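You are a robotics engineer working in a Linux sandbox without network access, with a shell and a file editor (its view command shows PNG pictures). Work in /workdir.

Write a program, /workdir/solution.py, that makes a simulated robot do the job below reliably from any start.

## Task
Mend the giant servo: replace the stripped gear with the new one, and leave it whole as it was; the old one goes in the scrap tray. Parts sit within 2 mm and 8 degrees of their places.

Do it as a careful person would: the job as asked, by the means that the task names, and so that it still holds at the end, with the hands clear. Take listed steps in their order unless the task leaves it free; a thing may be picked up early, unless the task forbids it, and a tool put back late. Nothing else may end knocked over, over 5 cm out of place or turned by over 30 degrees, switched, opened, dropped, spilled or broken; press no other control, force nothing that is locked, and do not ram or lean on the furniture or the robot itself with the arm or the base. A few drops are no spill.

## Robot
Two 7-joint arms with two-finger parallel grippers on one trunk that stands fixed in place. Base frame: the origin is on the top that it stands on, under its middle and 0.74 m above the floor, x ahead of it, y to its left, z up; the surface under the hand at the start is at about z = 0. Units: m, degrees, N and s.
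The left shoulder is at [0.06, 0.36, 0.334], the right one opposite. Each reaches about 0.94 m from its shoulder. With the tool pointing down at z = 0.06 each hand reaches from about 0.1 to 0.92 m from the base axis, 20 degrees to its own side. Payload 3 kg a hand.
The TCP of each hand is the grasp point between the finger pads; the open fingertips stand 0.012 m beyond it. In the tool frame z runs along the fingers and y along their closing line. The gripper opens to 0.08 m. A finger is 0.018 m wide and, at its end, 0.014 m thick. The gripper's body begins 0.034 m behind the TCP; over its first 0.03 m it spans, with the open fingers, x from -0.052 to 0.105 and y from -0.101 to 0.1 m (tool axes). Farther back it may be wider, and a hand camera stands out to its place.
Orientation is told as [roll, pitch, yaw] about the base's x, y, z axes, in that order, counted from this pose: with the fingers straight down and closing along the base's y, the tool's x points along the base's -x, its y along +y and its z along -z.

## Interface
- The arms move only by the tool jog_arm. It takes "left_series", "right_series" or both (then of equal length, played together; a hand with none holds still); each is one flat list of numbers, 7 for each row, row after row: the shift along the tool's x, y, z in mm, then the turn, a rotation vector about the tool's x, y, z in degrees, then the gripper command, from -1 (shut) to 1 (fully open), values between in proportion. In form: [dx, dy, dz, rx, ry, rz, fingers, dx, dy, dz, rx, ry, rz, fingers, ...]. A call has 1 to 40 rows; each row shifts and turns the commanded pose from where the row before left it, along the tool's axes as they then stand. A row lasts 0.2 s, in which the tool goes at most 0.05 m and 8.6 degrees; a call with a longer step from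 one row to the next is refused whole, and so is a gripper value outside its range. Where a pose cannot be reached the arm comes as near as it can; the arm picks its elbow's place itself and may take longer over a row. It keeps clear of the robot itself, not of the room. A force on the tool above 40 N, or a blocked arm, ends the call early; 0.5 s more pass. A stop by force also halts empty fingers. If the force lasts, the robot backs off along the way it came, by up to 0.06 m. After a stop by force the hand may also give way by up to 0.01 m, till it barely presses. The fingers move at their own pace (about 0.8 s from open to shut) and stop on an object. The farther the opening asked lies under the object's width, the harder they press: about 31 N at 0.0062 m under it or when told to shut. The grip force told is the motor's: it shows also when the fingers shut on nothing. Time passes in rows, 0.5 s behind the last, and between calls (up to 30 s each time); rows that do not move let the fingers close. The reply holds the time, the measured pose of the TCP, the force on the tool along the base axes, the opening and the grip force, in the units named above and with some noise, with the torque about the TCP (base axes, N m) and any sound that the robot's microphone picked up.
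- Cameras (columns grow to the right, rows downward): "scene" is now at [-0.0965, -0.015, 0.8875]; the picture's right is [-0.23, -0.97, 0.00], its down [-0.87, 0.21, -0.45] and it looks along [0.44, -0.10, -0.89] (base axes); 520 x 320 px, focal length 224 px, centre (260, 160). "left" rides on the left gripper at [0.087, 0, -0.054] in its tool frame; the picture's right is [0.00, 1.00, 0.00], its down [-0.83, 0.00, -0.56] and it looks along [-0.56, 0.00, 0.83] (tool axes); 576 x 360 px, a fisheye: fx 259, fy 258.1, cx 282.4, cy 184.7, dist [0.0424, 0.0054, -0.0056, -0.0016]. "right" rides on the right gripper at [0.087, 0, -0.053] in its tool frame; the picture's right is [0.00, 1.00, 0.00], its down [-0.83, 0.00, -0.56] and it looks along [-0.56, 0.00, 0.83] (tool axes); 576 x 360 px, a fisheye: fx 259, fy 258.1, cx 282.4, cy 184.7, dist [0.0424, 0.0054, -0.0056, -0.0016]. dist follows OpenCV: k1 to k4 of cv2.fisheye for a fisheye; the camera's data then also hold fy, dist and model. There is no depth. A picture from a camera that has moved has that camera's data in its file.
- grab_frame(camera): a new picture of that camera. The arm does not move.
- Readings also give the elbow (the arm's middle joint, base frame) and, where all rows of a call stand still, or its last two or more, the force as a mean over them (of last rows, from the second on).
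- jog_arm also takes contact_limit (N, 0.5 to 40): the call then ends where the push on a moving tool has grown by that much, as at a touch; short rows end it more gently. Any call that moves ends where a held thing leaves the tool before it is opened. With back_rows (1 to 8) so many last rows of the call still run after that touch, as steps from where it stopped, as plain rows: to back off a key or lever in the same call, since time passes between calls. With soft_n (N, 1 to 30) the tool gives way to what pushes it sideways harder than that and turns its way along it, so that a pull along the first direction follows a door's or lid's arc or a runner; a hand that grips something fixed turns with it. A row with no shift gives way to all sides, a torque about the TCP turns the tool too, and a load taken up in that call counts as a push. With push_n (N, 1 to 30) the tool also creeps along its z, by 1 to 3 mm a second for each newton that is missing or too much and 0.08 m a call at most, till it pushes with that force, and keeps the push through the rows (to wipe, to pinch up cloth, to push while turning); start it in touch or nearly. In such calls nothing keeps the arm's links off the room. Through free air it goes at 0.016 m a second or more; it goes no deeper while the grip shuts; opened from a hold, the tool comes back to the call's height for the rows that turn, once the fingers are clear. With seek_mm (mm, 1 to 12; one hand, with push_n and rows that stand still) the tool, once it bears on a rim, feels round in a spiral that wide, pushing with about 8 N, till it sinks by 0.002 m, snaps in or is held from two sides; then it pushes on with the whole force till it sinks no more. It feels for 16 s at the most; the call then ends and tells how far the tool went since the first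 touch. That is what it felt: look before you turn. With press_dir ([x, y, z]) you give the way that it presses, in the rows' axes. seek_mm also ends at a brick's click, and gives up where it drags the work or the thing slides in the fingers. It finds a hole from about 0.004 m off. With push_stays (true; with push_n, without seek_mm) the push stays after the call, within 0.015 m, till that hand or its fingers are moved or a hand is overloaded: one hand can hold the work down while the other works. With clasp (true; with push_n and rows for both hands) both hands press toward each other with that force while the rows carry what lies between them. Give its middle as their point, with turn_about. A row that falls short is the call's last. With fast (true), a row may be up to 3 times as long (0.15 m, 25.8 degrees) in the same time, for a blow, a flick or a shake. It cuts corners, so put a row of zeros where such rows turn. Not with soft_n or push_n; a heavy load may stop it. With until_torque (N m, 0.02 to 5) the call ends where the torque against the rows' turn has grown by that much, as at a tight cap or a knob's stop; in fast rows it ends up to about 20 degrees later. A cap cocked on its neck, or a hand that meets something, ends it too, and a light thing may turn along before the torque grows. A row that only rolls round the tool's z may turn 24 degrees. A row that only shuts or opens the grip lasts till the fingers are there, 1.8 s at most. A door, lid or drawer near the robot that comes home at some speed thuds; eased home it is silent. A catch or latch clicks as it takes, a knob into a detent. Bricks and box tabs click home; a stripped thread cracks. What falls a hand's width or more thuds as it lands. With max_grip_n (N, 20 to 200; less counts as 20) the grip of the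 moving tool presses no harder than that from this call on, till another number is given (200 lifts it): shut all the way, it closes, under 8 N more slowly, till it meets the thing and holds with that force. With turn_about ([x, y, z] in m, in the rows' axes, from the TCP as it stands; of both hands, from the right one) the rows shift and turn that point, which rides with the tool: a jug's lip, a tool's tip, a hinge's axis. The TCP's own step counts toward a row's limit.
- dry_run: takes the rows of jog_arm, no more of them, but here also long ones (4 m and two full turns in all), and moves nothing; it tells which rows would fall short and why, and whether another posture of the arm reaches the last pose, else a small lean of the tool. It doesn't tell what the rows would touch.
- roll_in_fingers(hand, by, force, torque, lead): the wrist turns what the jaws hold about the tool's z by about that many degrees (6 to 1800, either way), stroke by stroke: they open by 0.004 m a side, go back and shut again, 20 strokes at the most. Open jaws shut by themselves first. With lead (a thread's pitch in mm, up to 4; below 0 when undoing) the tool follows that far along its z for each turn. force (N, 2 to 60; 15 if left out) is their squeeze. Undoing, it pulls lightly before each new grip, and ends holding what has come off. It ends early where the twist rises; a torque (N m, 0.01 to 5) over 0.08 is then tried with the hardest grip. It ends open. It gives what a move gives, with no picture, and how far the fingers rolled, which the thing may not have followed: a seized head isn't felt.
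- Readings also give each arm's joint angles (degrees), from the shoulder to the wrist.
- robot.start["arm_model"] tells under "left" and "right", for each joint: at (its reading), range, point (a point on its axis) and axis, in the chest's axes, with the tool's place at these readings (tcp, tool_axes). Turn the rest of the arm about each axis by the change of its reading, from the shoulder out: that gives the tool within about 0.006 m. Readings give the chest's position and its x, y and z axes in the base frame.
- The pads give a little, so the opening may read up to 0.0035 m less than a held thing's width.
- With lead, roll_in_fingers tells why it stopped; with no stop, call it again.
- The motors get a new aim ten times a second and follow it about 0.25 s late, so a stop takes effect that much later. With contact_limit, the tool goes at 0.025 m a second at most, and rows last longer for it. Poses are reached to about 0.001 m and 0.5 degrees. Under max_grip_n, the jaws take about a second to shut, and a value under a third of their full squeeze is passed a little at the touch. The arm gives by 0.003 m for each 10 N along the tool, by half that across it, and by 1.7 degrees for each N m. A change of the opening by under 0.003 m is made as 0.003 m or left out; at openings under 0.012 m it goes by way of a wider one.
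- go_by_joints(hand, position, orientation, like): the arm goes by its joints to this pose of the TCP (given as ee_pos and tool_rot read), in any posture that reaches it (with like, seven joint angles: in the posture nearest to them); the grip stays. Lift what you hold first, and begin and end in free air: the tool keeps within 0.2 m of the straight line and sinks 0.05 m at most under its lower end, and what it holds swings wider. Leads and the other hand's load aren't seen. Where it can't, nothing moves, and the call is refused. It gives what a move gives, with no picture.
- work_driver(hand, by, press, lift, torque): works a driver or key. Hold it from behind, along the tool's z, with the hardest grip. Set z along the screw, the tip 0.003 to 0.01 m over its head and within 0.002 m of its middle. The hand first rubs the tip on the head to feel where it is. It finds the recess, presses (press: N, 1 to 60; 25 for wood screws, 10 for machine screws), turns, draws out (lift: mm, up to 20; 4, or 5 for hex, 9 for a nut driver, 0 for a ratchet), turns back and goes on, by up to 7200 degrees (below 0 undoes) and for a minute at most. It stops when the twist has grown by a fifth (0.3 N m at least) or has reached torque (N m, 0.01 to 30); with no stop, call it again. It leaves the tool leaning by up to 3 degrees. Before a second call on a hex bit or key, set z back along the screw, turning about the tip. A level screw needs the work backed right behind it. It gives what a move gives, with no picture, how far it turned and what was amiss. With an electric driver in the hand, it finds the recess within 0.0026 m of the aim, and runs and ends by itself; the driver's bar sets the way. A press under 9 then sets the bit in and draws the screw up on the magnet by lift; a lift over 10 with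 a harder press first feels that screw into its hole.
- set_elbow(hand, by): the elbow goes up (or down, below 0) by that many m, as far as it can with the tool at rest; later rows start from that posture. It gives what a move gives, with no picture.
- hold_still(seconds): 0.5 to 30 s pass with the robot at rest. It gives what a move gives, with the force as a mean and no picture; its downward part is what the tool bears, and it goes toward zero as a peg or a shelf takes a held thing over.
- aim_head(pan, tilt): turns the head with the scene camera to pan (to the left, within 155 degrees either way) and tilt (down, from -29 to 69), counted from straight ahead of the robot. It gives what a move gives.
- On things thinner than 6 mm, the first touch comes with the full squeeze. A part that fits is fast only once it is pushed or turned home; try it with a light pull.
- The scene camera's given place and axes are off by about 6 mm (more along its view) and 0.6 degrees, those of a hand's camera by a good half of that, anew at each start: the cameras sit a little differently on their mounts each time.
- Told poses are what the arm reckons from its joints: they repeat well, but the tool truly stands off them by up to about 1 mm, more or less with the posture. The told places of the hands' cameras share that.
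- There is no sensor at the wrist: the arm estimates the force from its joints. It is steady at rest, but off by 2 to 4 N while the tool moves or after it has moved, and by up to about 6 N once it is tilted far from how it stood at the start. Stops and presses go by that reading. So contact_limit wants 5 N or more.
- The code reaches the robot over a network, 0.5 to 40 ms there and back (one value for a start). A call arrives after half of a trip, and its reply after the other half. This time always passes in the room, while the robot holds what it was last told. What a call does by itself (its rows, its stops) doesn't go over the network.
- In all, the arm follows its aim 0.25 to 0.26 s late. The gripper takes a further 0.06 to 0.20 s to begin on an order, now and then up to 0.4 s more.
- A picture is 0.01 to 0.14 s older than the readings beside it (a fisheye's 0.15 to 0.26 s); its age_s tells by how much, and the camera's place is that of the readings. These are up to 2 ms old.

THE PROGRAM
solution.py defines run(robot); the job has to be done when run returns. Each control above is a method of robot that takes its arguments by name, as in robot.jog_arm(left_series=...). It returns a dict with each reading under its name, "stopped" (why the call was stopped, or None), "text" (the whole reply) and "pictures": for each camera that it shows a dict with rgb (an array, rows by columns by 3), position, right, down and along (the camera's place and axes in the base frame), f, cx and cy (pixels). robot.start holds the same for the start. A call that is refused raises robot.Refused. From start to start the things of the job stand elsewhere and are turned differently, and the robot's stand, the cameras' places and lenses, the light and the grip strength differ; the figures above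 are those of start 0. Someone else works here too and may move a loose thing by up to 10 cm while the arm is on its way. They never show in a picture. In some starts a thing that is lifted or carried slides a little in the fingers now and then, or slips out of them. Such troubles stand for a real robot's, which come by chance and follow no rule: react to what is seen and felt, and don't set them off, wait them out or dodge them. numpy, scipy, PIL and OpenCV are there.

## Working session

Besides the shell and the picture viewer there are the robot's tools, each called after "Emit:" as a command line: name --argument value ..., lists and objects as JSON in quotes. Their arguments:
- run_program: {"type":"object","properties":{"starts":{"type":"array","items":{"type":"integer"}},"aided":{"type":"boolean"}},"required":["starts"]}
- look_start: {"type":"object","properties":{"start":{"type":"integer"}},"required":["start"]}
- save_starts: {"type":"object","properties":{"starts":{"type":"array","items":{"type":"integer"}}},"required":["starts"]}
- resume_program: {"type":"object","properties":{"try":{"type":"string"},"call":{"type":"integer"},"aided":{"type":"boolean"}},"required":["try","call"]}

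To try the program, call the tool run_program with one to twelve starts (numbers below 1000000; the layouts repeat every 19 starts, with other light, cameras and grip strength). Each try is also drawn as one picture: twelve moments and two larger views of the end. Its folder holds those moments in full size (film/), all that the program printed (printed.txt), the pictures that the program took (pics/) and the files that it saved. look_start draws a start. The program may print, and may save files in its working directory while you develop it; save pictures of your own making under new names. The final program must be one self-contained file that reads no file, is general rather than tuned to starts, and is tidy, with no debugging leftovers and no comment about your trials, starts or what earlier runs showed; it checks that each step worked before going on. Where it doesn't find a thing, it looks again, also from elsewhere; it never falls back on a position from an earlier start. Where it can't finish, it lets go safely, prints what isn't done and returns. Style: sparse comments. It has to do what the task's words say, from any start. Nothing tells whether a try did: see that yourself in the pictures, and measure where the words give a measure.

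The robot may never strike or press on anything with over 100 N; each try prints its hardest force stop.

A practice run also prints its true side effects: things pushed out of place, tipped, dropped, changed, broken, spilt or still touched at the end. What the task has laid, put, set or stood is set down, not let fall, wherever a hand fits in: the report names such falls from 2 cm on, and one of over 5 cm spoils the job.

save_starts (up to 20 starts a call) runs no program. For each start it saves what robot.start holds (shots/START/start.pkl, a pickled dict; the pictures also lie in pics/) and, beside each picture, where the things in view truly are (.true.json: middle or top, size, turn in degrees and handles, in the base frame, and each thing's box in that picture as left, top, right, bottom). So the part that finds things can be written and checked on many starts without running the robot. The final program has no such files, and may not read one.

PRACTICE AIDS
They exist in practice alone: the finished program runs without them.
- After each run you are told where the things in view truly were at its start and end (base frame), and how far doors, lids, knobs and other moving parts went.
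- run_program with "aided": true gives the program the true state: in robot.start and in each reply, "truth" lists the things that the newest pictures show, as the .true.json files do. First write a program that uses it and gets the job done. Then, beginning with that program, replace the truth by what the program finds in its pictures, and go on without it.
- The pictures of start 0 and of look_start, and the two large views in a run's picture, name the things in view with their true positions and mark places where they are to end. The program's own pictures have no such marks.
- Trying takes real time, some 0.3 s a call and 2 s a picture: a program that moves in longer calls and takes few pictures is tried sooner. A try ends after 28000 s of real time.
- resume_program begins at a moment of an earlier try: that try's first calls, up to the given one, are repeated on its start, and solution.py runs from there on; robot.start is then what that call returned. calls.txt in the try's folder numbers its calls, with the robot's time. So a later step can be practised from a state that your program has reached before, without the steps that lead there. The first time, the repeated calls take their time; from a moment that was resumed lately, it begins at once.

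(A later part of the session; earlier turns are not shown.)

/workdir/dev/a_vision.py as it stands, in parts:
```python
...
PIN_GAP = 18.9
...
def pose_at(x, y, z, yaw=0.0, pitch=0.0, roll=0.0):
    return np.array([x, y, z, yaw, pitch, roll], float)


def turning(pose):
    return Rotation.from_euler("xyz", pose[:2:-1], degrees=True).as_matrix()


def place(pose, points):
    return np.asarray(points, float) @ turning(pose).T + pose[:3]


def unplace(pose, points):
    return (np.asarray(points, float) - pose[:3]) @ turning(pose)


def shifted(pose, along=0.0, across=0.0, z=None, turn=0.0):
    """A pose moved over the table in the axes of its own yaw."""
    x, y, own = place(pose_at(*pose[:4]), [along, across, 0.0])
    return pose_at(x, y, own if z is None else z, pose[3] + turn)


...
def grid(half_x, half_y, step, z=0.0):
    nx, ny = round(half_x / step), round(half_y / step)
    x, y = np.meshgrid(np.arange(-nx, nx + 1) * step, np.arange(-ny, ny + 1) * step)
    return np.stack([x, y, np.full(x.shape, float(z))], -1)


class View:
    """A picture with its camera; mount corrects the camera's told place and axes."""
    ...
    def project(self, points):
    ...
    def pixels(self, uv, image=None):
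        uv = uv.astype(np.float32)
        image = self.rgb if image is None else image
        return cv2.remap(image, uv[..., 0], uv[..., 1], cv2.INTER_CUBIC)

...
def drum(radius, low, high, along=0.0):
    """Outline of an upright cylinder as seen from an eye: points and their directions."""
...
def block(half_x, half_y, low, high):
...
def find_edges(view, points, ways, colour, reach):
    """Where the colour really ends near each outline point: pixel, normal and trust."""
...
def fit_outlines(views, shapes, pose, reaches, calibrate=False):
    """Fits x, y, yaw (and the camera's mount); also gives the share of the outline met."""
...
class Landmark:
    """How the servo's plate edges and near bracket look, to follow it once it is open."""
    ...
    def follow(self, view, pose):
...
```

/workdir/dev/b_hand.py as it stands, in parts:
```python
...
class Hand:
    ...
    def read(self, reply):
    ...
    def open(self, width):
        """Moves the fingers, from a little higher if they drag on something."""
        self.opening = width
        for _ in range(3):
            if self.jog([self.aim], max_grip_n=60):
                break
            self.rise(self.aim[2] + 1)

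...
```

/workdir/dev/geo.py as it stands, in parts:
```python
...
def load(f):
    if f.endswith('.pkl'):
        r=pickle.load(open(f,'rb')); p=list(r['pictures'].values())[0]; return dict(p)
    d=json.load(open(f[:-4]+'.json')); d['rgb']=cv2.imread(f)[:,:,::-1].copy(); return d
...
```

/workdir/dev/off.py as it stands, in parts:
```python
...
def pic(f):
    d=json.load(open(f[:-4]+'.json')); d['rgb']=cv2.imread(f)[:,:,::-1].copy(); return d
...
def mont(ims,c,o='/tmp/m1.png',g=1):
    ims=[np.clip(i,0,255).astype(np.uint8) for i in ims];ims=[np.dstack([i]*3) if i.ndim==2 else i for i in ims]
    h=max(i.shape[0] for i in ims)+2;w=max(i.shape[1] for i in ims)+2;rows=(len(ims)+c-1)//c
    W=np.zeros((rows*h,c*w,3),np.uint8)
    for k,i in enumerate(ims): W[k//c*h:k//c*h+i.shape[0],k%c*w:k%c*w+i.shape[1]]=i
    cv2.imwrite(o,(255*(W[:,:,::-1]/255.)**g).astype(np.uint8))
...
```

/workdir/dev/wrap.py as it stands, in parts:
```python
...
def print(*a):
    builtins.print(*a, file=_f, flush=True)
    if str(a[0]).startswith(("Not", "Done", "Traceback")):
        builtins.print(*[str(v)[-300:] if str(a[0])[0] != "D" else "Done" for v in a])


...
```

View /workdir/runs/034_start44/film.png

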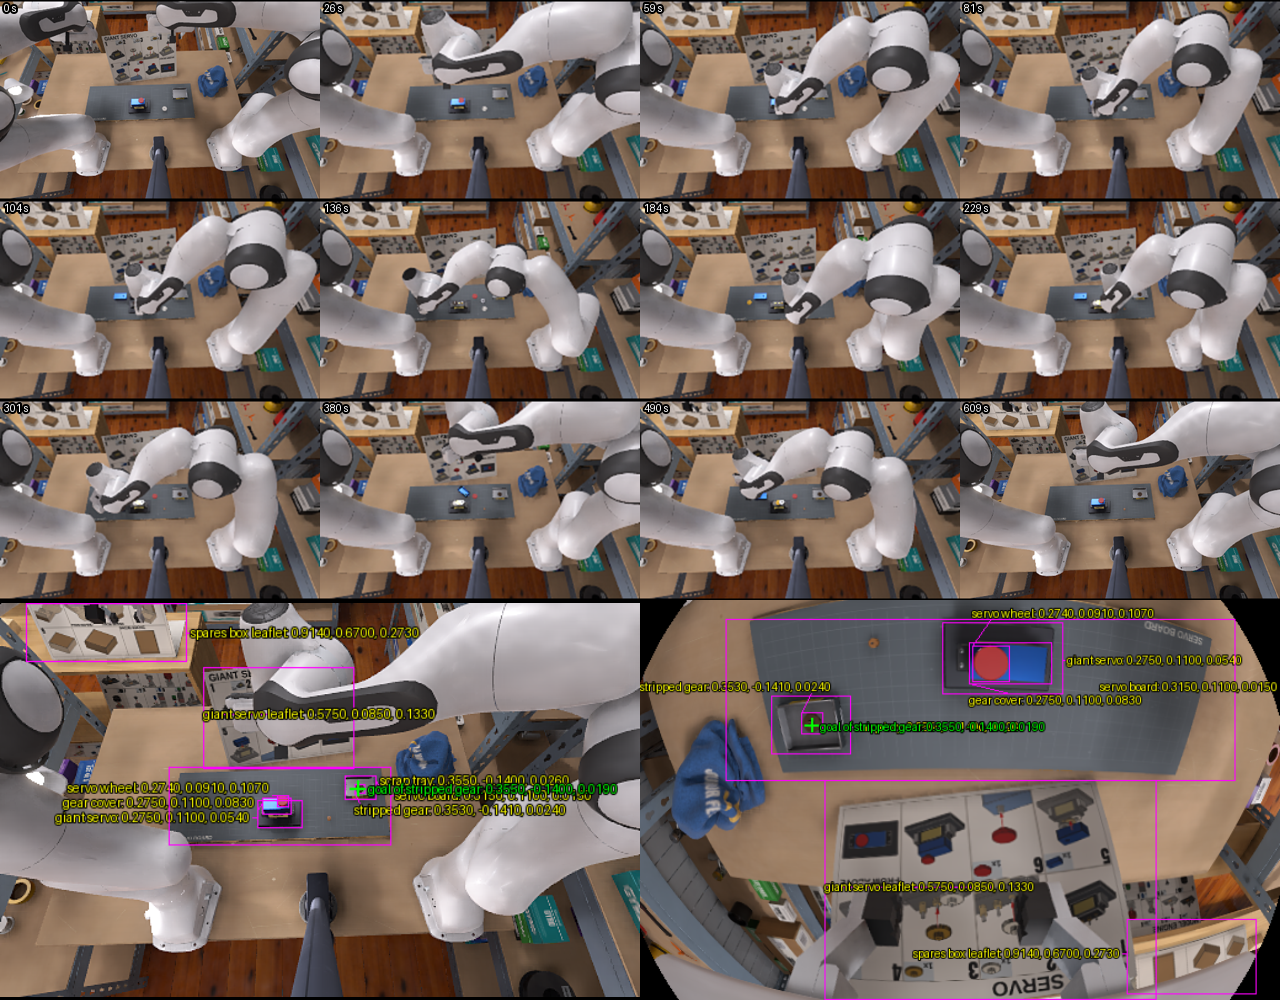

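```bash
cd /workdir; cat > /tmp/a.py <<'E'
import json,numpy as np
np.set_printoptions(precision=1,suppress=True,linewidth=200)
for s in range(40,52):
    L=json.load(open(f'runs/034_start{s}/log.json'))
    tr=[np.array(n[1]) for e in L for n in e.get('notes',[]) if n[0]=='tray']
    T=np.array(L[-1]['truth']['scrap tray'][:2]);g=np.array(L[-1]['truth']['stripped gear'][:2])
    d=[e for e in L for n in e.get('notes',[]) if n[0]=='down']
    d=[e for e in d if np.linalg.norm(np.array(e['read']['right_ee_pos'][:2])*1000-T)<15][0]
    print(s,'tray err',tr[0][:2]-T,tr[0][3].round(),tr[-1][:2]-T,'tcp',np.array(d['read']['right_ee_pos'][:2])*1000-T,d['read']['right_tool_rot'],'gear',g-T)
E
python3 /tmp/a.py
```

```text
40 tray err [-0.3 -0.1] 0.0 [-0.3 -0.1] tcp [-1.1  0. ] [0.0, 0.1, 0.0] gear [-2  0]
41 tray err [ 0.7 -0.8] 0.0 [-0.8 -0.8] tcp [-0.6  0.2] [0.1, -0.1, -0.1] gear [0 0]
42 tray err [-3.3 -1.8] 0.0 [-3.3 -1.8] tcp [-4.3 -2.4] [0.1, 0.0, 0.2] gear [-4 -2]
43 tray err [-1.8 -1.2] 0.0 [-0.3 -1.2] tcp [-2.  -0.9] [0.1, 0.0, 0.0] gear [-3 -1]
44 tray err [-2.8 -1.7] 0.0 [-1.3 -1.7] tcp [-2.8 -1.2] [-0.1, 0.0, 0.0] gear [-2 -1]
45 tray err [-3.9 -1.7] 0.0 [ 0.6 -1.7] tcp [-4.3 -1.7] [-0.1, 0.1, 0.1] gear [-3 -2]
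46 tray err [-1.4 -1. ] 0.0 [-1.4 -1. ] tcp [-2.7  0. ] [-0.1, 0.0, 0.1] gear [-2  0]
47 tray err [-1.9 -0.9] 0.0 [-0.4 -0.9] tcp [-2.6 -1.1] [-0.1, 0.0, 0.2] gear [-1 -1]
48 tray err [-0.5  0.2] 0.0 [-0.5  0.2] tcp [1.6 1.9] [-0.2, 0.0, 0.1] gear [0 2]
49 tray err [ 0.6 -0.7] 0.0 [ 0.6 -0.7] tcp [ 0.2 -0.5] [0.0, 0.1, 0.1] gear [0 0]
50 tray err [-0.3 -0.7] 0.0 [-0.3 -0.7] tcp [-1.  -0.9] [-0.3, -0.1, 0.0] gear [-3 -1]
51 tray err [-1.4  1. ] 0.0 [0.1 1. ] tcp [-0.2  1.9] [-0.2, 0.0, 0.2] gear [-1  2]
```

Emit:
run_program --starts '[100,101,102,103,104,105,106,107,108,109,110,111]' --aided false

```text
start 100: the program ran to its end; ended at 328 s after 245 calls; force stops 0; side effects: none; picture: runs/035_start100/film.png
truly, at the start (base frame, m): new gear middle [0.255, -0.04, 0.03], turned -90.0 degrees; gear cover middle [0.275, 0.11, 0.083], turned -90.0 degrees; servo wheel middle [0.275, 0.091, 0.107], turned -90.0 degrees; scrap tray top [0.355, -0.14, 0.019], turned -90.0 degrees; giant servo leaflet middle [0.57, 0.045, 0.133], turned -89.0 degrees; club t-shirt middle [0.444, -0.365, 0.035], its own corners (two of the hem, then the upper outer ends) [[0.363, -0.36, 0.002], [0.439, -0.342, 0.001], [0.46, -0.463, 0.001], [0.383, -0.292, 0.003]], the middle of its top edge [0.536, -0.418, 0.002], 17% lying open; scrap tray middle [0.355, -0.14, 0.026], turned -90.0 degrees; carbon arm middle [0.659, -0.585, 0.213], turned -176.0 degrees
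truly, at the end (base frame, m): gear cover middle [0.275, 0.11, 0.083], turned -90.0 degrees; servo wheel middle [0.275, 0.091, 0.107], turned -90.0 degrees; stripped gear middle [0.354, -0.141, 0.024], turned -179.0 degrees; scrap tray top [0.355, -0.14, 0.019], turned -90.0 degrees; giant servo middle [0.275, 0.11, 0.054], turned -90.0 degrees; servo board middle [0.315, 0.11, 0.015], turned -90.0 degrees; giant servo leaflet middle [0.57, 0.045, 0.133], turned -89.0 degrees; scrap tray middle [0.355, -0.14, 0.026], turned -90.0 degrees; spares box leaflet middle [0.914, 0.67, 0.273], turned -90.0 degrees
Done: the servo is whole with the new gear in it, and the stripped gear is in the tray.

start 101: the program ran to its end; ended at 572 s after 357 calls; force stops 0; side effects: none; picture: runs/035_start101/film.png
truly, at the start (base frame, m): new gear middle [0.255, -0.04, 0.03], turned -90.0 degrees; gear cover middle [0.275, 0.11, 0.083], turned -90.0 degrees; servo wheel middle [0.275, 0.091, 0.107], turned -90.0 degrees; scrap tray top [0.355, -0.14, 0.019], turned -90.0 degrees; giant servo leaflet middle [0.574, 0.086, 0.133], turned -83.0 degrees; scrap tray middle [0.355, -0.14, 0.026], turned -90.0 degrees; spares box leaflet middle [0.914, 0.67, 0.273], turned -90.0 degrees; club t-shirt middle [0.444, -0.365, 0.035], its own corners (two of the hem, then the upper outer ends) [[0.363, -0.36, 0.002], [0.439, -0.342, 0.001], [0.46, -0.463, 0.001], [0.383, -0.292, 0.003]], the middle of its top edge [0.536, -0.418, 0.002], 17% lying open
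truly, at the end (base frame, m): gear cover middle [0.275, 0.11, 0.083], turned -90.0 degrees; servo wheel middle [0.275, 0.091, 0.107], turned -90.0 degrees; stripped gear middle [0.357, -0.142, 0.024], turned -180.0 degrees; scrap tray top [0.355, -0.14, 0.019], turned -90.0 degrees; giant servo middle [0.275, 0.11, 0.054], turned -90.0 degrees; servo board middle [0.315, 0.11, 0.015], turned -90.0 degrees; giant servo leaflet middle [0.574, 0.086, 0.133], turned -83.0 degrees; scrap tray middle [0.355, -0.14, 0.026], turned -90.0 degrees; spares box leaflet middle [0.914, 0.67, 0.273], turned -90.0 degrees
Trying again: the cover is not where it was
Trying again: the cover does not go on
Trying again: stopped in row 4 (right hand): the held thing left the tool; the commanded pose is now the measured one
Done: the servo is whole with the new gear in it, and the stripped gear is in the tray.

start 102: the program ran to its end; ended at 312 s after 213 calls; force stops 0; side effects: none; picture: runs/035_start102/film.png
truly, at the start (base frame, m): new gear middle [0.255, -0.04, 0.03], turned -90.0 degrees; gear cover middle [0.275, 0.11, 0.083], turned -90.0 degrees; servo wheel middle [0.275, 0.091, 0.107], turned -90.0 degrees; scrap tray top [0.355, -0.14, 0.019], turned -90.0 degrees; giant servo leaflet middle [0.565, 0.125, 0.133], turned -94.0 degrees; scrap tray middle [0.355, -0.14, 0.026], turned -90.0 degrees; club t-shirt middle [0.444, -0.365, 0.035], its own corners (two of the hem, then the upper outer ends) [[0.363, -0.36, 0.002], [0.439, -0.342, 0.001], [0.46, -0.463, 0.001], [0.383, -0.292, 0.003]], the middle of its top edge [0.536, -0.418, 0.002], 17% lying open; servo board middle [0.315, 0.11, 0.015], turned -90.0 degrees; giant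 servo middle [0.275, 0.11, 0.054], turned -90.0 degrees
truly, at the end (base frame, m): new gear middle [0.276, 0.129, 0.079], turned -90.0 degrees; gear cover middle [0.275, 0.11, 0.083], turned -90.0 degrees; servo wheel middle [0.276, 0.091, 0.107], turned -90.0 degrees; stripped gear middle [0.357, -0.141, 0.024], turned -179.0 degrees; scrap tray top [0.355, -0.14, 0.019], turned -90.0 degrees; giant servo middle [0.275, 0.11, 0.054], turned -90.0 degrees; servo board middle [0.315, 0.11, 0.015], turned -90.0 degrees; giant servo leaflet middle [0.565, 0.125, 0.133], turned -94.0 degrees; scrap tray middle [0.355, -0.14, 0.026], turned -90.0 degrees; spares box leaflet middle [0.914, 0.67, 0.273], turned -90.0 degrees
Done: the servo is whole with the new gear in it, and the stripped gear is in the tray.

start 103: the program ran to its end; ended at 324 s after 230 calls; force stops 0; side effects: none; picture: runs/035_start103/film.png
truly, at the start (base frame, m): new gear middle [0.255, -0.04, 0.03], turned -90.0 degrees; gear cover middle [0.275, 0.11, 0.083], turned -90.0 degrees; servo wheel middle [0.275, 0.091, 0.107], turned -90.0 degrees; scrap tray top [0.355, -0.14, 0.019], turned -90.0 degrees; giant servo leaflet middle [0.581, 0.144, 0.133], turned -98.0 degrees; scrap tray middle [0.355, -0.14, 0.026], turned -90.0 degrees; club t-shirt middle [0.444, -0.365, 0.035], its own corners (two of the hem, then the upper outer ends) [[0.363, -0.361, 0.002], [0.439, -0.342, 0.001], [0.46, -0.463, 0.001], [0.383, -0.292, 0.003]], the middle of its top edge [0.535, -0.418, 0.002], 17% lying open; servo board middle [0.315, 0.11, 0.015], turned -90.0 degrees; giant servo middle [0.275, 0.11, 0.054], turned -90.0 degrees
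truly, at the end (base frame, m): gear cover middle [0.275, 0.11, 0.083], turned -90.0 degrees; servo wheel middle [0.276, 0.091, 0.107], turned -90.0 degrees; stripped gear middle [0.355, -0.14, 0.024], turned -180.0 degrees; scrap tray top [0.355, -0.14, 0.019], turned -90.0 degrees; giant servo middle [0.275, 0.11, 0.054], turned -90.0 degrees; servo board middle [0.315, 0.11, 0.015], turned -90.0 degrees; giant servo leaflet middle [0.581, 0.144, 0.133], turned -98.0 degrees; scrap tray middle [0.355, -0.14, 0.026], turned -90.0 degrees; spares box leaflet middle [0.914, 0.67, 0.273], turned -90.0 degrees
Done: the servo is whole with the new gear in it, and the stripped gear is in the tray.

start 104: the program ran to its end; ended at 313 s after 222 calls; force stops 0; side effects: none; picture: runs/035_start104/film.png
truly, at the start (base frame, m): new gear middle [0.255, -0.04, 0.03], turned -90.0 degrees; gear cover middle [0.275, 0.11, 0.083], turned -90.0 degrees; servo wheel middle [0.275, 0.091, 0.107], turned -90.0 degrees; scrap tray top [0.355, -0.14, 0.019], turned -90.0 degrees; giant servo leaflet middle [0.585, 0.213, 0.133], turned -82.0 degrees; giant servo middle [0.275, 0.11, 0.054], turned -90.0 degrees; servo board middle [0.315, 0.11, 0.015], turned -90.0 degrees; scrap tray middle [0.355, -0.14, 0.026], turned -90.0 degrees; club t-shirt middle [0.444, -0.365, 0.035], its own corners (two of the hem, then the upper outer ends) [[0.363, -0.36, 0.002], [0.439, -0.342, 0.001], [0.46, -0.463, 0.001], [0.383, -0.292, 0.003]], the middle of its top edge [0.536, -0.418, 0.002], 17% lying open
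truly, at the end (base frame, m): new gear middle [0.275, 0.129, 0.079], turned -90.0 degrees; gear cover middle [0.275, 0.11, 0.083], turned -90.0 degrees; servo wheel middle [0.274, 0.091, 0.107], turned -90.0 degrees; stripped gear middle [0.354, -0.142, 0.024], turned -179.0 degrees; scrap tray top [0.355, -0.14, 0.019], turned -90.0 degrees; giant servo middle [0.275, 0.11, 0.054], turned -90.0 degrees; servo board middle [0.315, 0.11, 0.015], turned -90.0 degrees; scrap tray middle [0.355, -0.14, 0.026], turned -90.0 degrees; giant servo leaflet middle [0.585, 0.213, 0.133], turned -82.0 degrees; spares box leaflet middle [0.914, 0.67, 0.273], turned -90.0 degrees
Done: the servo is whole with the new gear in it, and the stripped gear is in the tray.

start 105: the program ran to its end; ended at 560 s after 335 calls; force stops 0; side effects: none; picture: runs/035_start105/film.png
truly, at the start (base frame, m): new gear middle [0.255, -0.04, 0.03], turned -90.0 degrees; gear cover middle [0.275, 0.11, 0.083], turned -90.0 degrees; servo wheel middle [0.275, 0.091, 0.107], turned -90.0 degrees; scrap tray top [0.355, -0.14, 0.019], turned -90.0 degrees; giant servo leaflet middle [0.58, 0.191, 0.133], turned -82.0 degrees; scrap tray middle [0.355, -0.14, 0.026], turned -90.0 degrees; club t-shirt middle [0.444, -0.365, 0.035], its own corners (two of the hem, then the upper outer ends) [[0.363, -0.36, 0.002], [0.439, -0.342, 0.001], [0.46, -0.463, 0.001], [0.383, -0.292, 0.003]], the middle of its top edge [0.536, -0.418, 0.002], 17% lying open
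truly, at the end (base frame, m): gear cover middle [0.274, 0.11, 0.083], turned -90.0 degrees; servo wheel middle [0.274, 0.091, 0.107], turned -90.0 degrees; stripped gear middle [0.353, -0.14, 0.024], turned -180.0 degrees; scrap tray top [0.355, -0.14, 0.019], turned -90.0 degrees; giant servo middle [0.274, 0.11, 0.054], turned -90.0 degrees; servo board middle [0.315, 0.11, 0.015], turned -90.0 degrees; scrap tray middle [0.355, -0.14, 0.026], turned -90.0 degrees; giant servo leaflet middle [0.58, 0.191, 0.133], turned -82.0 degrees; spares box leaflet middle [0.914, 0.67, 0.273], turned -90.0 degrees
Trying again: the cover is not on its seat
Trying again: the cover is not on its seat
Trying again: the cover is not on its seat
Done: the servo is whole with the new gear in it, and the stripped gear is in the tray.

start 106: the program ran to its end; ended at 567 s after 382 calls; force stops 0; side effects: none; picture: runs/035_start106/film.png
truly, at the start (base frame, m): new gear middle [0.255, -0.04, 0.03], turned -90.0 degrees; gear cover middle [0.275, 0.11, 0.083], turned -90.0 degrees; servo wheel middle [0.275, 0.091, 0.107], turned -90.0 degrees; scrap tray top [0.355, -0.14, 0.019], turned -90.0 degrees; giant servo leaflet middle [0.591, 0.094, 0.133], turned -90.0 degrees; scrap tray middle [0.355, -0.14, 0.026], turned -90.0 degrees; servo board middle [0.315, 0.11, 0.015], turned -90.0 degrees; club t-shirt middle [0.444, -0.365, 0.035], its own corners (two of the hem, then the upper outer ends) [[0.363, -0.36, 0.002], [0.439, -0.342, 0.001], [0.46, -0.463, 0.001], [0.383, -0.292, 0.003]], the middle of its top edge [0.536, -0.418, 0.002], 17% lying open; giant servo middle [0.275, 0.11, 0.054], turned -90.0 degrees
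truly, at the end (base frame, m): gear cover middle [0.275, 0.11, 0.083], turned -90.0 degrees; servo wheel middle [0.275, 0.091, 0.107], turned -103.0 degrees; stripped gear middle [0.355, -0.141, 0.024], turned 178.0 degrees; scrap tray top [0.359, -0.141, 0.019], turned -92.0 degrees; giant servo middle [0.275, 0.11, 0.054], turned -90.0 degrees; servo board middle [0.315, 0.11, 0.015], turned -90.0 degrees; giant servo leaflet middle [0.591, 0.094, 0.133], turned -90.0 degrees; scrap tray middle [0.359, -0.141, 0.026], turned -92.0 degrees; spares box leaflet middle [0.914, 0.67, 0.273], turned -90.0 degrees
Trying again: the output gear is not in the fingers
Trying again: stopped in row 3 (right hand): the held thing left the tool; the commanded pose is now the measured one
Trying again: stopped in row 12 (right hand): the held thing left the tool; the commanded pose is now the measured one
Trying again: something is in the way of the fingers
Done: the servo is whole with the new gear in it, and the stripped gear is in the tray.

start 107: the program ran to its end; ended at 334 s after 235 calls; force stops 0; side effects: none; picture: runs/035_start107/film.png
truly, at the start (base frame, m): new gear middle [0.255, -0.04, 0.03], turned -90.0 degrees; gear cover middle [0.275, 0.11, 0.083], turned -90.0 degrees; servo wheel middle [0.275, 0.091, 0.107], turned -90.0 degrees; scrap tray top [0.355, -0.14, 0.019], turned -90.0 degrees; giant servo leaflet middle [0.609, 0.185, 0.133], turned -90.0 degrees; scrap tray middle [0.355, -0.14, 0.026], turned -90.0 degrees; club t-shirt middle [0.444, -0.365, 0.035], its own corners (two of the hem, then the upper outer ends) [[0.363, -0.36, 0.002], [0.439, -0.342, 0.001], [0.46, -0.463, 0.001], [0.383, -0.292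, 0.003]], the middle of its top edge [0.536, -0.418, 0.002], 17% lying open
truly, at the end (base frame, m): new gear middle [0.275, 0.128, 0.079], turned -103.0 degrees; gear cover middle [0.275, 0.11, 0.083], turned -90.0 degrees; servo wheel middle [0.275, 0.09, 0.107], turned -90.0 degrees; stripped gear middle [0.352, -0.141, 0.024], turned 150.0 degrees; scrap tray top [0.355, -0.14, 0.019], turned -90.0 degrees; giant servo middle [0.275, 0.11, 0.054], turned -90.0 degrees; servo board middle [0.315, 0.11, 0.015], turned -90.0 degrees; scrap tray middle [0.355, -0.14, 0.026], turned -90.0 degrees; giant servo leaflet middle [0.609, 0.185, 0.133], turned -90.0 degrees; spares box leaflet middle [0.914, 0.67, 0.273], turned -90.0 degrees
Done: the servo is whole with the new gear in it, and the stripped gear is in the tray.

start 108: the program ran to its end; ended at 313 s after 229 calls; force stops 0; side effects: none; picture: runs/035_start108/film.png
truly, at the start (base frame, m): new gear middle [0.205, -0.04, 0.03], turned -90.0 degrees; gear cover middle [0.225, 0.11, 0.083], turned -90.0 degrees; servo wheel middle [0.225, 0.091, 0.107], turned -90.0 degrees; scrap tray top [0.305, -0.14, 0.019], turned -90.0 degrees; giant servo leaflet middle [0.529, 0.102, 0.133], turned -90.0 degrees; scrap tray middle [0.305, -0.14, 0.026], turned -90.0 degrees; club t-shirt middle [0.394, -0.365, 0.035], its own corners (two of the hem, then the upper outer ends) [[0.313, -0.36, 0.002], [0.389, -0.342, 0.001], [0.41, -0.463, 0.001], [0.333, -0.292, 0.003]], the middle of its top edge [0.486, -0.418, 0.002], 17% lying open
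truly, at the end (base frame, m): new gear middle [0.225, 0.129, 0.079], turned -90.0 degrees; gear cover middle [0.225, 0.11, 0.083], turned -90.0 degrees; servo wheel middle [0.225, 0.091, 0.107], turned -109.0 degrees; stripped gear middle [0.303, -0.141, 0.024], turned 166.0 degrees; scrap tray top [0.305, -0.14, 0.019], turned -90.0 degrees; giant servo leaflet middle [0.529, 0.102, 0.133], turned -90.0 degrees; giant servo middle [0.225, 0.11, 0.054], turned -90.0 degrees; servo board middle [0.265, 0.11, 0.015], turned -90.0 degrees; scrap tray middle [0.305, -0.14, 0.026], turned -90.0 degrees; spares box leaflet middle [0.864, 0.67, 0.273], turned -90.0 degrees
Done: the servo is whole with the new gear in it, and the stripped gear is in the tray.

start 109: the program ran to its end; ended at 317 s after 229 calls; force stops 0; side effects: none; picture: runs/035_start109/film.png
truly, at the start (base frame, m): new gear middle [0.255, -0.04, 0.03], turned -90.0 degrees; gear cover middle [0.275, 0.11, 0.083], turned -90.0 degrees; servo wheel middle [0.275, 0.091, 0.107], turned -90.0 degrees; scrap tray top [0.355, -0.14, 0.019], turned -90.0 degrees; giant servo leaflet middle [0.608, 0.048, 0.133], turned -91.0 degrees; club t-shirt middle [0.444, -0.365, 0.035], its own corners (two of the hem, then the upper outer ends) [[0.363, -0.36, 0.002], [0.439, -0.342, 0.001], [0.46, -0.463, 0.001], [0.383, -0.292, 0.003]], the middle of its top edge [0.536, -0.418, 0.002], 17% lying open; scrap tray middle [0.355, -0.14, 0.026], turned -90.0 degrees; giant servo middle [0.275, 0.11, 0.054], turned -90.0 degrees; servo board middle [0.315, 0.11, 0.015], turned -90.0 degrees
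truly, at the end (base frame, m): new gear middle [0.275, 0.129, 0.079], turned -90.0 degrees; gear cover middle [0.275, 0.11, 0.083], turned -90.0 degrees; servo wheel middle [0.275, 0.091, 0.107], turned -90.0 degrees; stripped gear middle [0.356, -0.141, 0.024], turned -164.0 degrees; scrap tray top [0.355, -0.14, 0.019], turned -90.0 degrees; giant servo middle [0.275, 0.11, 0.054], turned -90.0 degrees; servo board middle [0.315, 0.11, 0.015], turned -90.0 degrees; giant servo leaflet middle [0.608, 0.048, 0.133], turned -91.0 degrees; scrap tray middle [0.355, -0.14, 0.026], turned -90.0 degrees; spares box leaflet middle [0.914, 0.67, 0.273], turned -90.0 degrees
Done: the servo is whole with the new gear in it, and the stripped gear is in the tray.

start 110: the program ran to its end; ended at 315 s after 226 calls; force stops 0; side effects: none; picture: runs/035_start110/film.png
truly, at the start (base frame, m): gear cover middle [0.275, 0.11, 0.083], turned -90.0 degrees; servo wheel middle [0.275, 0.091, 0.107], turned -90.0 degrees; scrap tray top [0.355, -0.14, 0.019], turned -90.0 degrees; giant servo leaflet middle [0.594, 0.092, 0.133], turned -87.0 degrees; scrap tray middle [0.355, -0.14, 0.026], turned -90.0 degrees; club t-shirt middle [0.444, -0.365, 0.035], its own corners (two of the hem, then the upper outer ends) [[0.363, -0.36, 0.002], [0.439, -0.342, 0.001], [0.46, -0.463, 0.001], [0.383, -0.292, 0.003]], the middle of its top edge [0.536, -0.418, 0.002], 17% lying open; servo board middle [0.315, 0.11, 0.015], turned -90.0 degrees; giant servo middle [0.275, 0.11, 0.054], turned -90.0 degrees
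truly, at the end (base frame, m): gear cover middle [0.275, 0.11, 0.083], turned -90.0 degrees; servo wheel middle [0.275, 0.091, 0.107], turned -90.0 degrees; stripped gear middle [0.354, -0.14, 0.024], turned -158.0 degrees; scrap tray top [0.355, -0.14, 0.019], turned -90.0 degrees; giant servo middle [0.275, 0.11, 0.054], turned -90.0 degrees; servo board middle [0.315, 0.11, 0.015], turned -90.0 degrees; giant servo leaflet middle [0.594, 0.092, 0.133], turned -87.0 degrees; scrap tray middle [0.355, -0.14, 0.026], turned -90.0 degrees; spares box leaflet middle [0.914, 0.67, 0.273], turned -90.0 degrees
Done: the servo is whole with the new gear in it, and the stripped gear is in the tray.

start 111: the program ran to its end; ended at 316 s after 220 calls; force stops 0; side effects: none; picture: runs/035_start111/film.png
truly, at the start (base frame, m): new gear middle [0.255, -0.04, 0.03], turned -90.0 degrees; gear cover middle [0.275, 0.11, 0.083], turned -90.0 degrees; servo wheel middle [0.275, 0.091, 0.107], turned -90.0 degrees; scrap tray top [0.355, -0.14, 0.019], turned -90.0 degrees; giant servo leaflet middle [0.587, 0.061, 0.133], turned -87.0 degrees; giant servo middle [0.275, 0.11, 0.054], turned -90.0 degrees; servo board middle [0.315, 0.11, 0.015], turned -90.0 degrees
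truly, at the end (base frame, m): new gear middle [0.275, 0.128, 0.079], turned -90.0 degrees; gear cover middle [0.275, 0.11, 0.083], turned -90.0 degrees; servo wheel middle [0.275, 0.091, 0.107], turned -91.0 degrees; stripped gear middle [0.351, -0.14, 0.024], turned -180.0 degrees; scrap tray top [0.355, -0.14, 0.019], turned -90.0 degrees; giant servo middle [0.275, 0.11, 0.054], turned -90.0 degrees; servo board middle [0.315, 0.11, 0.015], turned -90.0 degrees; giant servo leaflet middle [0.587, 0.061, 0.133], turned -87.0 degrees; scrap tray middle [0.355, -0.14, 0.026], turned -90.0 degrees; spares box leaflet middle [0.914, 0.67, 0.273], turned -90.0 degrees
Done: the servo is whole with the new gear in it, and the stripped gear is in the tray.
```

```bash
cd /workdir; cp solution.py dev/final_a.py; mkdir -p dev/v6; cp dev/a_vision.py dev/b_hand.py dev/c_job.py dev/v6/; sh dev/mk.sh; ls runs/035_start105; ls runs/035_start105/pics | tail -32 | grep png | tr '\n' ' '; head -5 runs/035_start105/calls.txt
```

```text
1427 ../solution.py
calls.txt
film
film.png
pics
printed.txt
solution.py
282_right.png 284_right.png 287_right.png 289_right.png 292_right.png 312_right.png 316_right.png 318_right.png 320_right.png 322_right.png 324_right.png 327_right.png 351_right.png 355_right.png 373_right.png 375_right.png 1 1.9 s jog_arm
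2 2.8 s go_by_joints
3 5.8 s jog_arm
4 5.8 s grab_frame
5 8.7 s jog_arm
```

Emit:
run_program --starts '[105,106,101]' --aided true

```text
start 105: the program ran to its end; ended at 308 s after 216 calls; force stops 0; side effects: none; picture: runs/036_start105/film.png
truly, at the start (base frame, m): new gear middle [0.255, -0.04, 0.03], turned -90.0 degrees; gear cover middle [0.275, 0.11, 0.083], turned -90.0 degrees; servo wheel middle [0.275, 0.091, 0.107], turned -90.0 degrees; scrap tray top [0.355, -0.14, 0.019], turned -90.0 degrees; giant servo leaflet middle [0.58, 0.191, 0.133], turned -82.0 degrees; scrap tray middle [0.355, -0.14, 0.026], turned -90.0 degrees; club t-shirt middle [0.444, -0.365, 0.035], its own corners (two of the hem, then the upper outer ends) [[0.363, -0.36, 0.002], [0.439, -0.342, 0.001], [0.46, -0.463, 0.001], [0.383, -0.292, 0.003]], the middle of its top edge [0.536, -0.418, 0.002], 17% lying open
truly, at the end (base frame, m): gear cover middle [0.275, 0.11, 0.083], turned -90.0 degrees; servo wheel middle [0.275, 0.091, 0.107], turned -90.0 degrees; stripped gear middle [0.353, -0.141, 0.024], turned 180.0 degrees; scrap tray top [0.355, -0.14, 0.019], turned -90.0 degrees; giant servo middle [0.275, 0.11, 0.054], turned -90.0 degrees; servo board middle [0.315, 0.11, 0.015], turned -90.0 degrees; scrap tray middle [0.355, -0.14, 0.026], turned -90.0 degrees; giant servo leaflet middle [0.58, 0.191, 0.133], turned -82.0 degrees; spares box leaflet middle [0.914, 0.67, 0.273], turned -90.0 degrees
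Done

start 106: the program ran to its end; ended at 377 s after 272 calls; force stops 0; side effects: none; picture: runs/036_start106/film.png
truly, at the start (base frame, m): new gear middle [0.255, -0.04, 0.03], turned -90.0 degrees; gear cover middle [0.275, 0.11, 0.083], turned -90.0 degrees; servo wheel middle [0.275, 0.091, 0.107], turned -90.0 degrees; scrap tray top [0.355, -0.14, 0.019], turned -90.0 degrees; giant servo leaflet middle [0.591, 0.094, 0.133], turned -90.0 degrees; scrap tray middle [0.355, -0.14, 0.026], turned -90.0 degrees; servo board middle [0.315, 0.11, 0.015], turned -90.0 degrees; club t-shirt middle [0.444, -0.365, 0.035], its own corners (two of the hem, then the upper outer ends) [[0.363, -0.36, 0.002], [0.439, -0.342, 0.001], [0.46, -0.463, 0.001], [0.383, -0.292, 0.003]], the middle of its top edge [0.536, -0.418, 0.002], 17% lying open; giant servo middle [0.275, 0.11, 0.054], turned -90.0 degrees
truly, at the end (base frame, m): gear cover middle [0.274, 0.11, 0.083], turned -90.0 degrees; servo wheel middle [0.274, 0.091, 0.107], turned -72.0 degrees; stripped gear middle [0.353, -0.141, 0.024], turned -179.0 degrees; scrap tray top [0.355, -0.14, 0.019], turned -90.0 degrees; giant servo middle [0.274, 0.11, 0.054], turned -90.0 degrees; servo board middle [0.315, 0.11, 0.015], turned -90.0 degrees; giant servo leaflet middle [0.591, 0.094, 0.133], turned -90.0 degrees; scrap tray middle [0.355, -0.14, 0.026], turned -90.0 degrees; spares box leaflet middle [0.914, 0.67, 0.273], turned -90.0 degrees
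Done

start 101: the program ran to its end; ended at 393 s after 268 calls; force stops 1, the hardest at 40 N; side effects: none; picture: runs/036_start101/film.png
truly, at the start (base frame, m): new gear middle [0.255, -0.04, 0.03], turned -90.0 degrees; gear cover middle [0.275, 0.11, 0.083], turned -90.0 degrees; servo wheel middle [0.275, 0.091, 0.107], turned -90.0 degrees; scrap tray top [0.355, -0.14, 0.019], turned -90.0 degrees; giant servo leaflet middle [0.574, 0.086, 0.133], turned -83.0 degrees; scrap tray middle [0.355, -0.14, 0.026], turned -90.0 degrees; spares box leaflet middle [0.914, 0.67, 0.273], turned -90.0 degrees; club t-shirt middle [0.444, -0.365, 0.035], its own corners (two of the hem, then the upper outer ends) [[0.363, -0.36, 0.002], [0.439, -0.342, 0.001], [0.46, -0.463, 0.001], [0.383, -0.292, 0.003]], the middle of its top edge [0.536, -0.418, 0.002], 17% lying open
truly, at the end (base frame, m): gear cover middle [0.275, 0.11, 0.083], turned -90.0 degrees; servo wheel middle [0.275, 0.091, 0.107], turned -90.0 degrees; stripped gear middle [0.357, -0.141, 0.024], turned -180.0 degrees; scrap tray top [0.355, -0.14, 0.019], turned -90.0 degrees; giant servo middle [0.275, 0.11, 0.054], turned -90.0 degrees; servo board middle [0.315, 0.11, 0.015], turned -90.0 degrees; giant servo leaflet middle [0.574, 0.086, 0.133], turned -83.0 degrees; scrap tray middle [0.355, -0.14, 0.026], turned -90.0 degrees; spares box leaflet middle [0.914, 0.67, 0.273], turned -90.0 degrees
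Done
```

```bash
cd /workdir; ls runs/035_start105/pics | grep png | tr '\n' ' '; grep -c grab runs/035_start105/calls.txt; grep grab runs/035_start105/calls.txt | awk '{printf "%s(%s) ",$1,$2}'; echo; cat runs/035_start105/printed.txt; grep measure runs/036_start105/dev.txt; grep "servo \[" runs/036_start105/dev.txt | cut -c1-200 | head -20
```

```text
000_left.png 000_right.png 000_scene.png 005_right.png 007_right.png 010_right.png 014_right.png 016_right.png 019_right.png 021_right.png 024_right.png 026_right.png 029_right.png 032_right.png 034_right.png 054_right.png 085_right.png 110_right.png 131_right.png 150_right.png 152_right.png 154_right.png 157_right.png 161_right.png 176_right.png 180_right.png 198_right.png 202_right.png 217_right.png 221_right.png 240_right.png 244_right.png 246_right.png 249_right.png 251_right.png 253_right.png 256_right.png 276_right.png 280_right.png 282_right.png 284_right.png 287_right.png 289_right.png 292_right.png 312_right.png 316_right.png 318_right.png 320_right.png 322_right.png 324_right.png 327_right.png 351_right.png 355_right.png 373_right.png 375_right.png 52
4(5.8) 6(8.8) 8(12.7) 11(18.1) 13(22.1) 15(23.5) 17(28.0) 19(30.7) 21(34.6) 23(38.6) 25(48.9) 27(52.1) 43(72.9) 69(105.3) 90(131.5) 108(154.3) 125(175.8) 127(177.8) 129(181.8) 131(185.8) 135(193.8) 148(211.9) 152(214.8) 168(235.7) 172(238.4) 186(256.6) 190(259.1) 207(286.5) 211(290.3) 213(293.7) 215(295.5) 217(299.5) 219(303.4) 221(337.8) 240(366.7) 244(370.5) 246(373.9) 248(375.7) 250(379.7) 252(383.6) 254(418.0) 273(446.0) 277(449.9) 279(453.2) 281(455.1) 283(459.1) 285(463.0) 287(497.4) 310(528.2) 314(529.9) 331(553.9) 333(557.3) 
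Trying again: the cover is not on its seat
Trying again: the cover is not on its seat
Trying again: the cover is not on its seat
Done: the servo is whole with the new gear in it, and the stripped gear is in the tray.
    measure new gear [0. 0. 0. 0. 0. 0.] 14.54
      X[131] t=200.7 ['the right tool went since the first touch: [0.0004, -0.0006, 0.0]', 'stopped in row 2 (right hand): it sank and bears again, or is held from two sides; the commanded pose is now the measured one']
    measure new gear [ 0.4 -0.4  0.   0.   0.   0. ] 9.73
    measure brass gear [-0.4 -0.   0.   0.   0.   0. ] 11.75
    measure brass gear [0. 0. 0. 0. 0. 0.] 7.7
    measure output gear [-0.2  0.2  0.   0.   0.   0. ] 11.42
    measure output gear [-0.2 -0.2  0.   0.   0.   0. ] 10.51
    measure cover [-0.61 -0.01  0.    0.37  0.    0.  ] 0.8
    measure cover [ 0.17 -0.1   0.    0.2   0.    0.  ] 0.76
    measure wheel [-0.6   0.11  0.    3.    0.    0.  ] 0.88
    measure wheel [-0.04  0.02  0.   -0.6   0.    0.  ] 0.98
      T[3] giant servo [275, 110, 54, -90.0, 0] 
[15] servo [274.04 111.21   0.    90.32   0.     0.  ] 0.763 [ 1.39  4.45 -1.34 -0.4   0.35 -0.37]
[27] servo [273.58 111.14   0.    90.23   0.     0.  ] 0.968
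[42] servo [274.08 111.16   0.    90.26   0.     0.  ] 0.955
[60] servo [274.25 111.13   0.    90.35   0.     0.  ] 0.953
[76] servo [274.11 111.04   0.    90.36   0.     0.  ] 0.957
[93] servo [273.93 111.16   0.    90.38   0.     0.  ] 0.956
[135] servo [273.86 111.12   0.    90.33   0.     0.  ] 0.954
[149] servo [273.81 111.2    0.    90.34   0.     0.  ] 0.941
[168] servo [274.05 111.1    0.    90.34   0.     0.  ] 0.951
[189] servo [273.84 111.05   0.    90.35   0.     0.  ] 0.964
[212] servo [273.83 111.15   0.    90.37   0.     0.  ] 0.956
```

```bash
cd /workdir; cat > /tmp/a.py <<'E'
exec(open('/workdir/dev/off.py').read())
P='runs/035_start105/pics/%03d_right.png'
SHUT = [(drum(15.85, 107.2, 113.0, -PIN_GAP), red), (block(36.6, 17.15, 69.4, 97.0), blue)]
V=[View(pic(P%n)) for n in (7,10,14,16,19)]
servo,met,mount=fit_outlines(V,SHUT,pose_at(275,110,0,90),(20,14,8,4,2.5,2),True)
print(servo,met,mount)
lm=Landmark(V[-1],servo)
ims=[]
out=block(36.6,17.15,0.4,28.0)
for n in (240,276,312,351,373):
    v=View(pic(P%n),mount)
    s,m=lm.follow(v,servo)
    seat=shifted(s,0,z=69)
    f,met,_=fit_outlines([v],[(out,blue)],seat,(12,6,3,2))
    print(n,s,round(m,2),f-seat,round(met,2))
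    im=v.rgb.copy()
    c=v.project(place(seat,[0,0,20]))
    im=v.pixels(c+grid(120,70,0.4)[...,:2]).clip(0,255).astype(np.uint8).copy()
    for pose,col in ((seat,(0,255,0)),(f,(255,0,0))):
        for uv in v.project(place(pose,out(unplace(pose,v.eye))[0])):
            q=(uv-c+[120,70])/0.4;cv2.circle(im,(round(q[0]),round(q[1])),1,col,-1)
    ims.append(im)
mont(ims[:4],2)
E
python3 /tmp/a.py
```

```text
[273.7  111.25   0.    90.33   0.     0.  ] 0.7098765432098766 [ 1.72  4.47 -1.22 -0.41  0.36 -0.27]
240 [273.25 111.39   0.    90.23   0.     0.  ] 0.95 [ 0.09 -0.16  0.    0.08  0.    0.  ] 0.75
276 [273.03 111.22   0.    90.36   0.     0.  ] 0.96 [0.19 0.02 0.   0.22 0.   0.  ] 0.75
312 [272.78 111.11   0.    90.42   0.     0.  ] 0.96 [0.17 3.69 0.   0.43 0.   0.  ] 0.69
351 [272.48 110.84   0.    90.52   0.     0.  ] 0.96 [ 0.15 -0.45  0.    0.23  0.    0.  ] 0.74
373 [272.23 111.09   0.    90.57   0.     0.  ] 0.96 [0.14 3.65 0.   0.44 0.   0.  ] 0.51
```

View /tmp/m1.png

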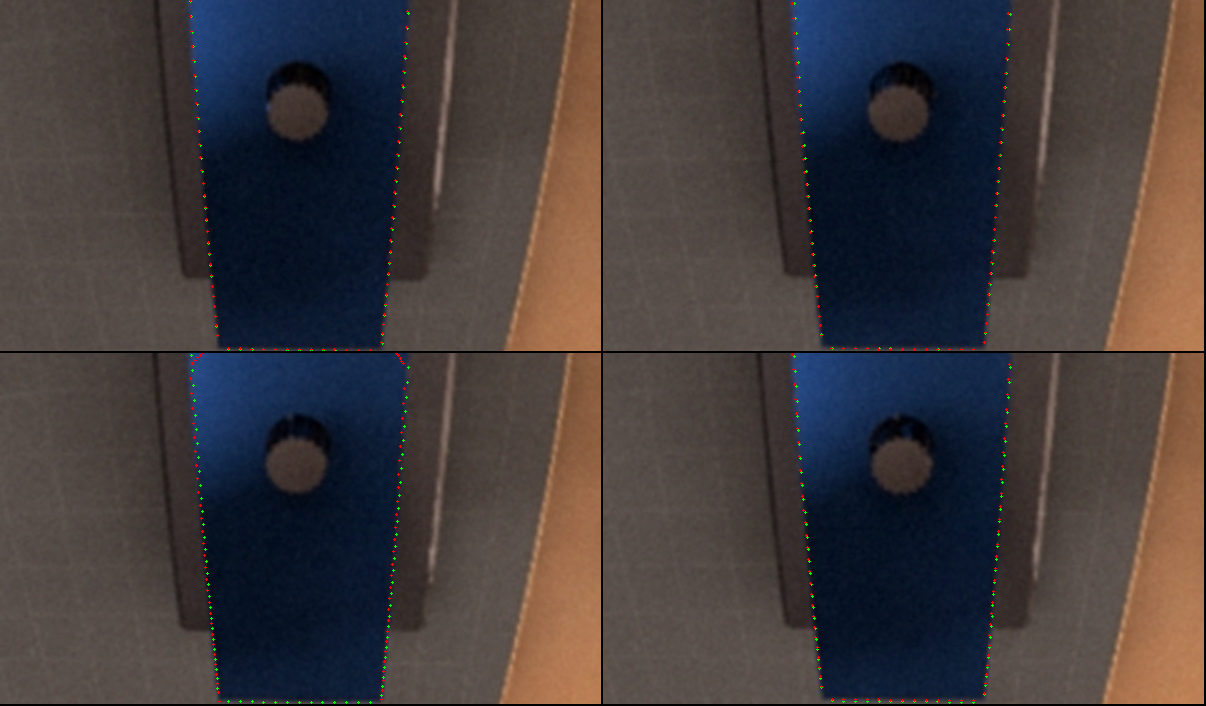

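```bash
cd /workdir; cat > /tmp/a.py <<'E'
exec(open('/workdir/dev/off.py').read())
P='runs/035_start105/pics/%03d_right.png'
mount=np.array([ 1.72,4.47,-1.22,-0.41,0.36,-0.27])
out=block(36.6,17.15,0.4,28.0)
ims=[]
for n,s in ((312,pose_at(272.78,111.11,0,90.42)),(276,pose_at(273.03,111.22,0,90.36))):
    v=View(pic(P%n),mount)
    seat=shifted(s,0,z=69)
    c=v.project(place(seat,[0,0,20]))
    for reach in (12,3):
        im=v.pixels(c+grid(65,125,0.4)[...,:2]).clip(0,255).astype(np.uint8).copy()
        im=(255*(im/255)**0.6).astype(np.uint8)
        own,ways=out(unplace(seat,v.eye))
        uv,nrm,tr=find_edges(v,place(seat,own),ways@turning(seat).T,blue,reach)
        for p,q,t in zip(v.project(place(seat,own)),uv,tr):
            for z,col in ((p,(0,255,0)),(q,(255,int(255*(1-t)),int(255*(1-t))))):
                z=(z-c+[65,125])/0.4;cv2.circle(im,(round(z[0]),round(z[1])),1,col,-1)
        ims.append(im)
mont(ims,4)
E
python3 /tmp/a.py
```

```text
(no output)
```

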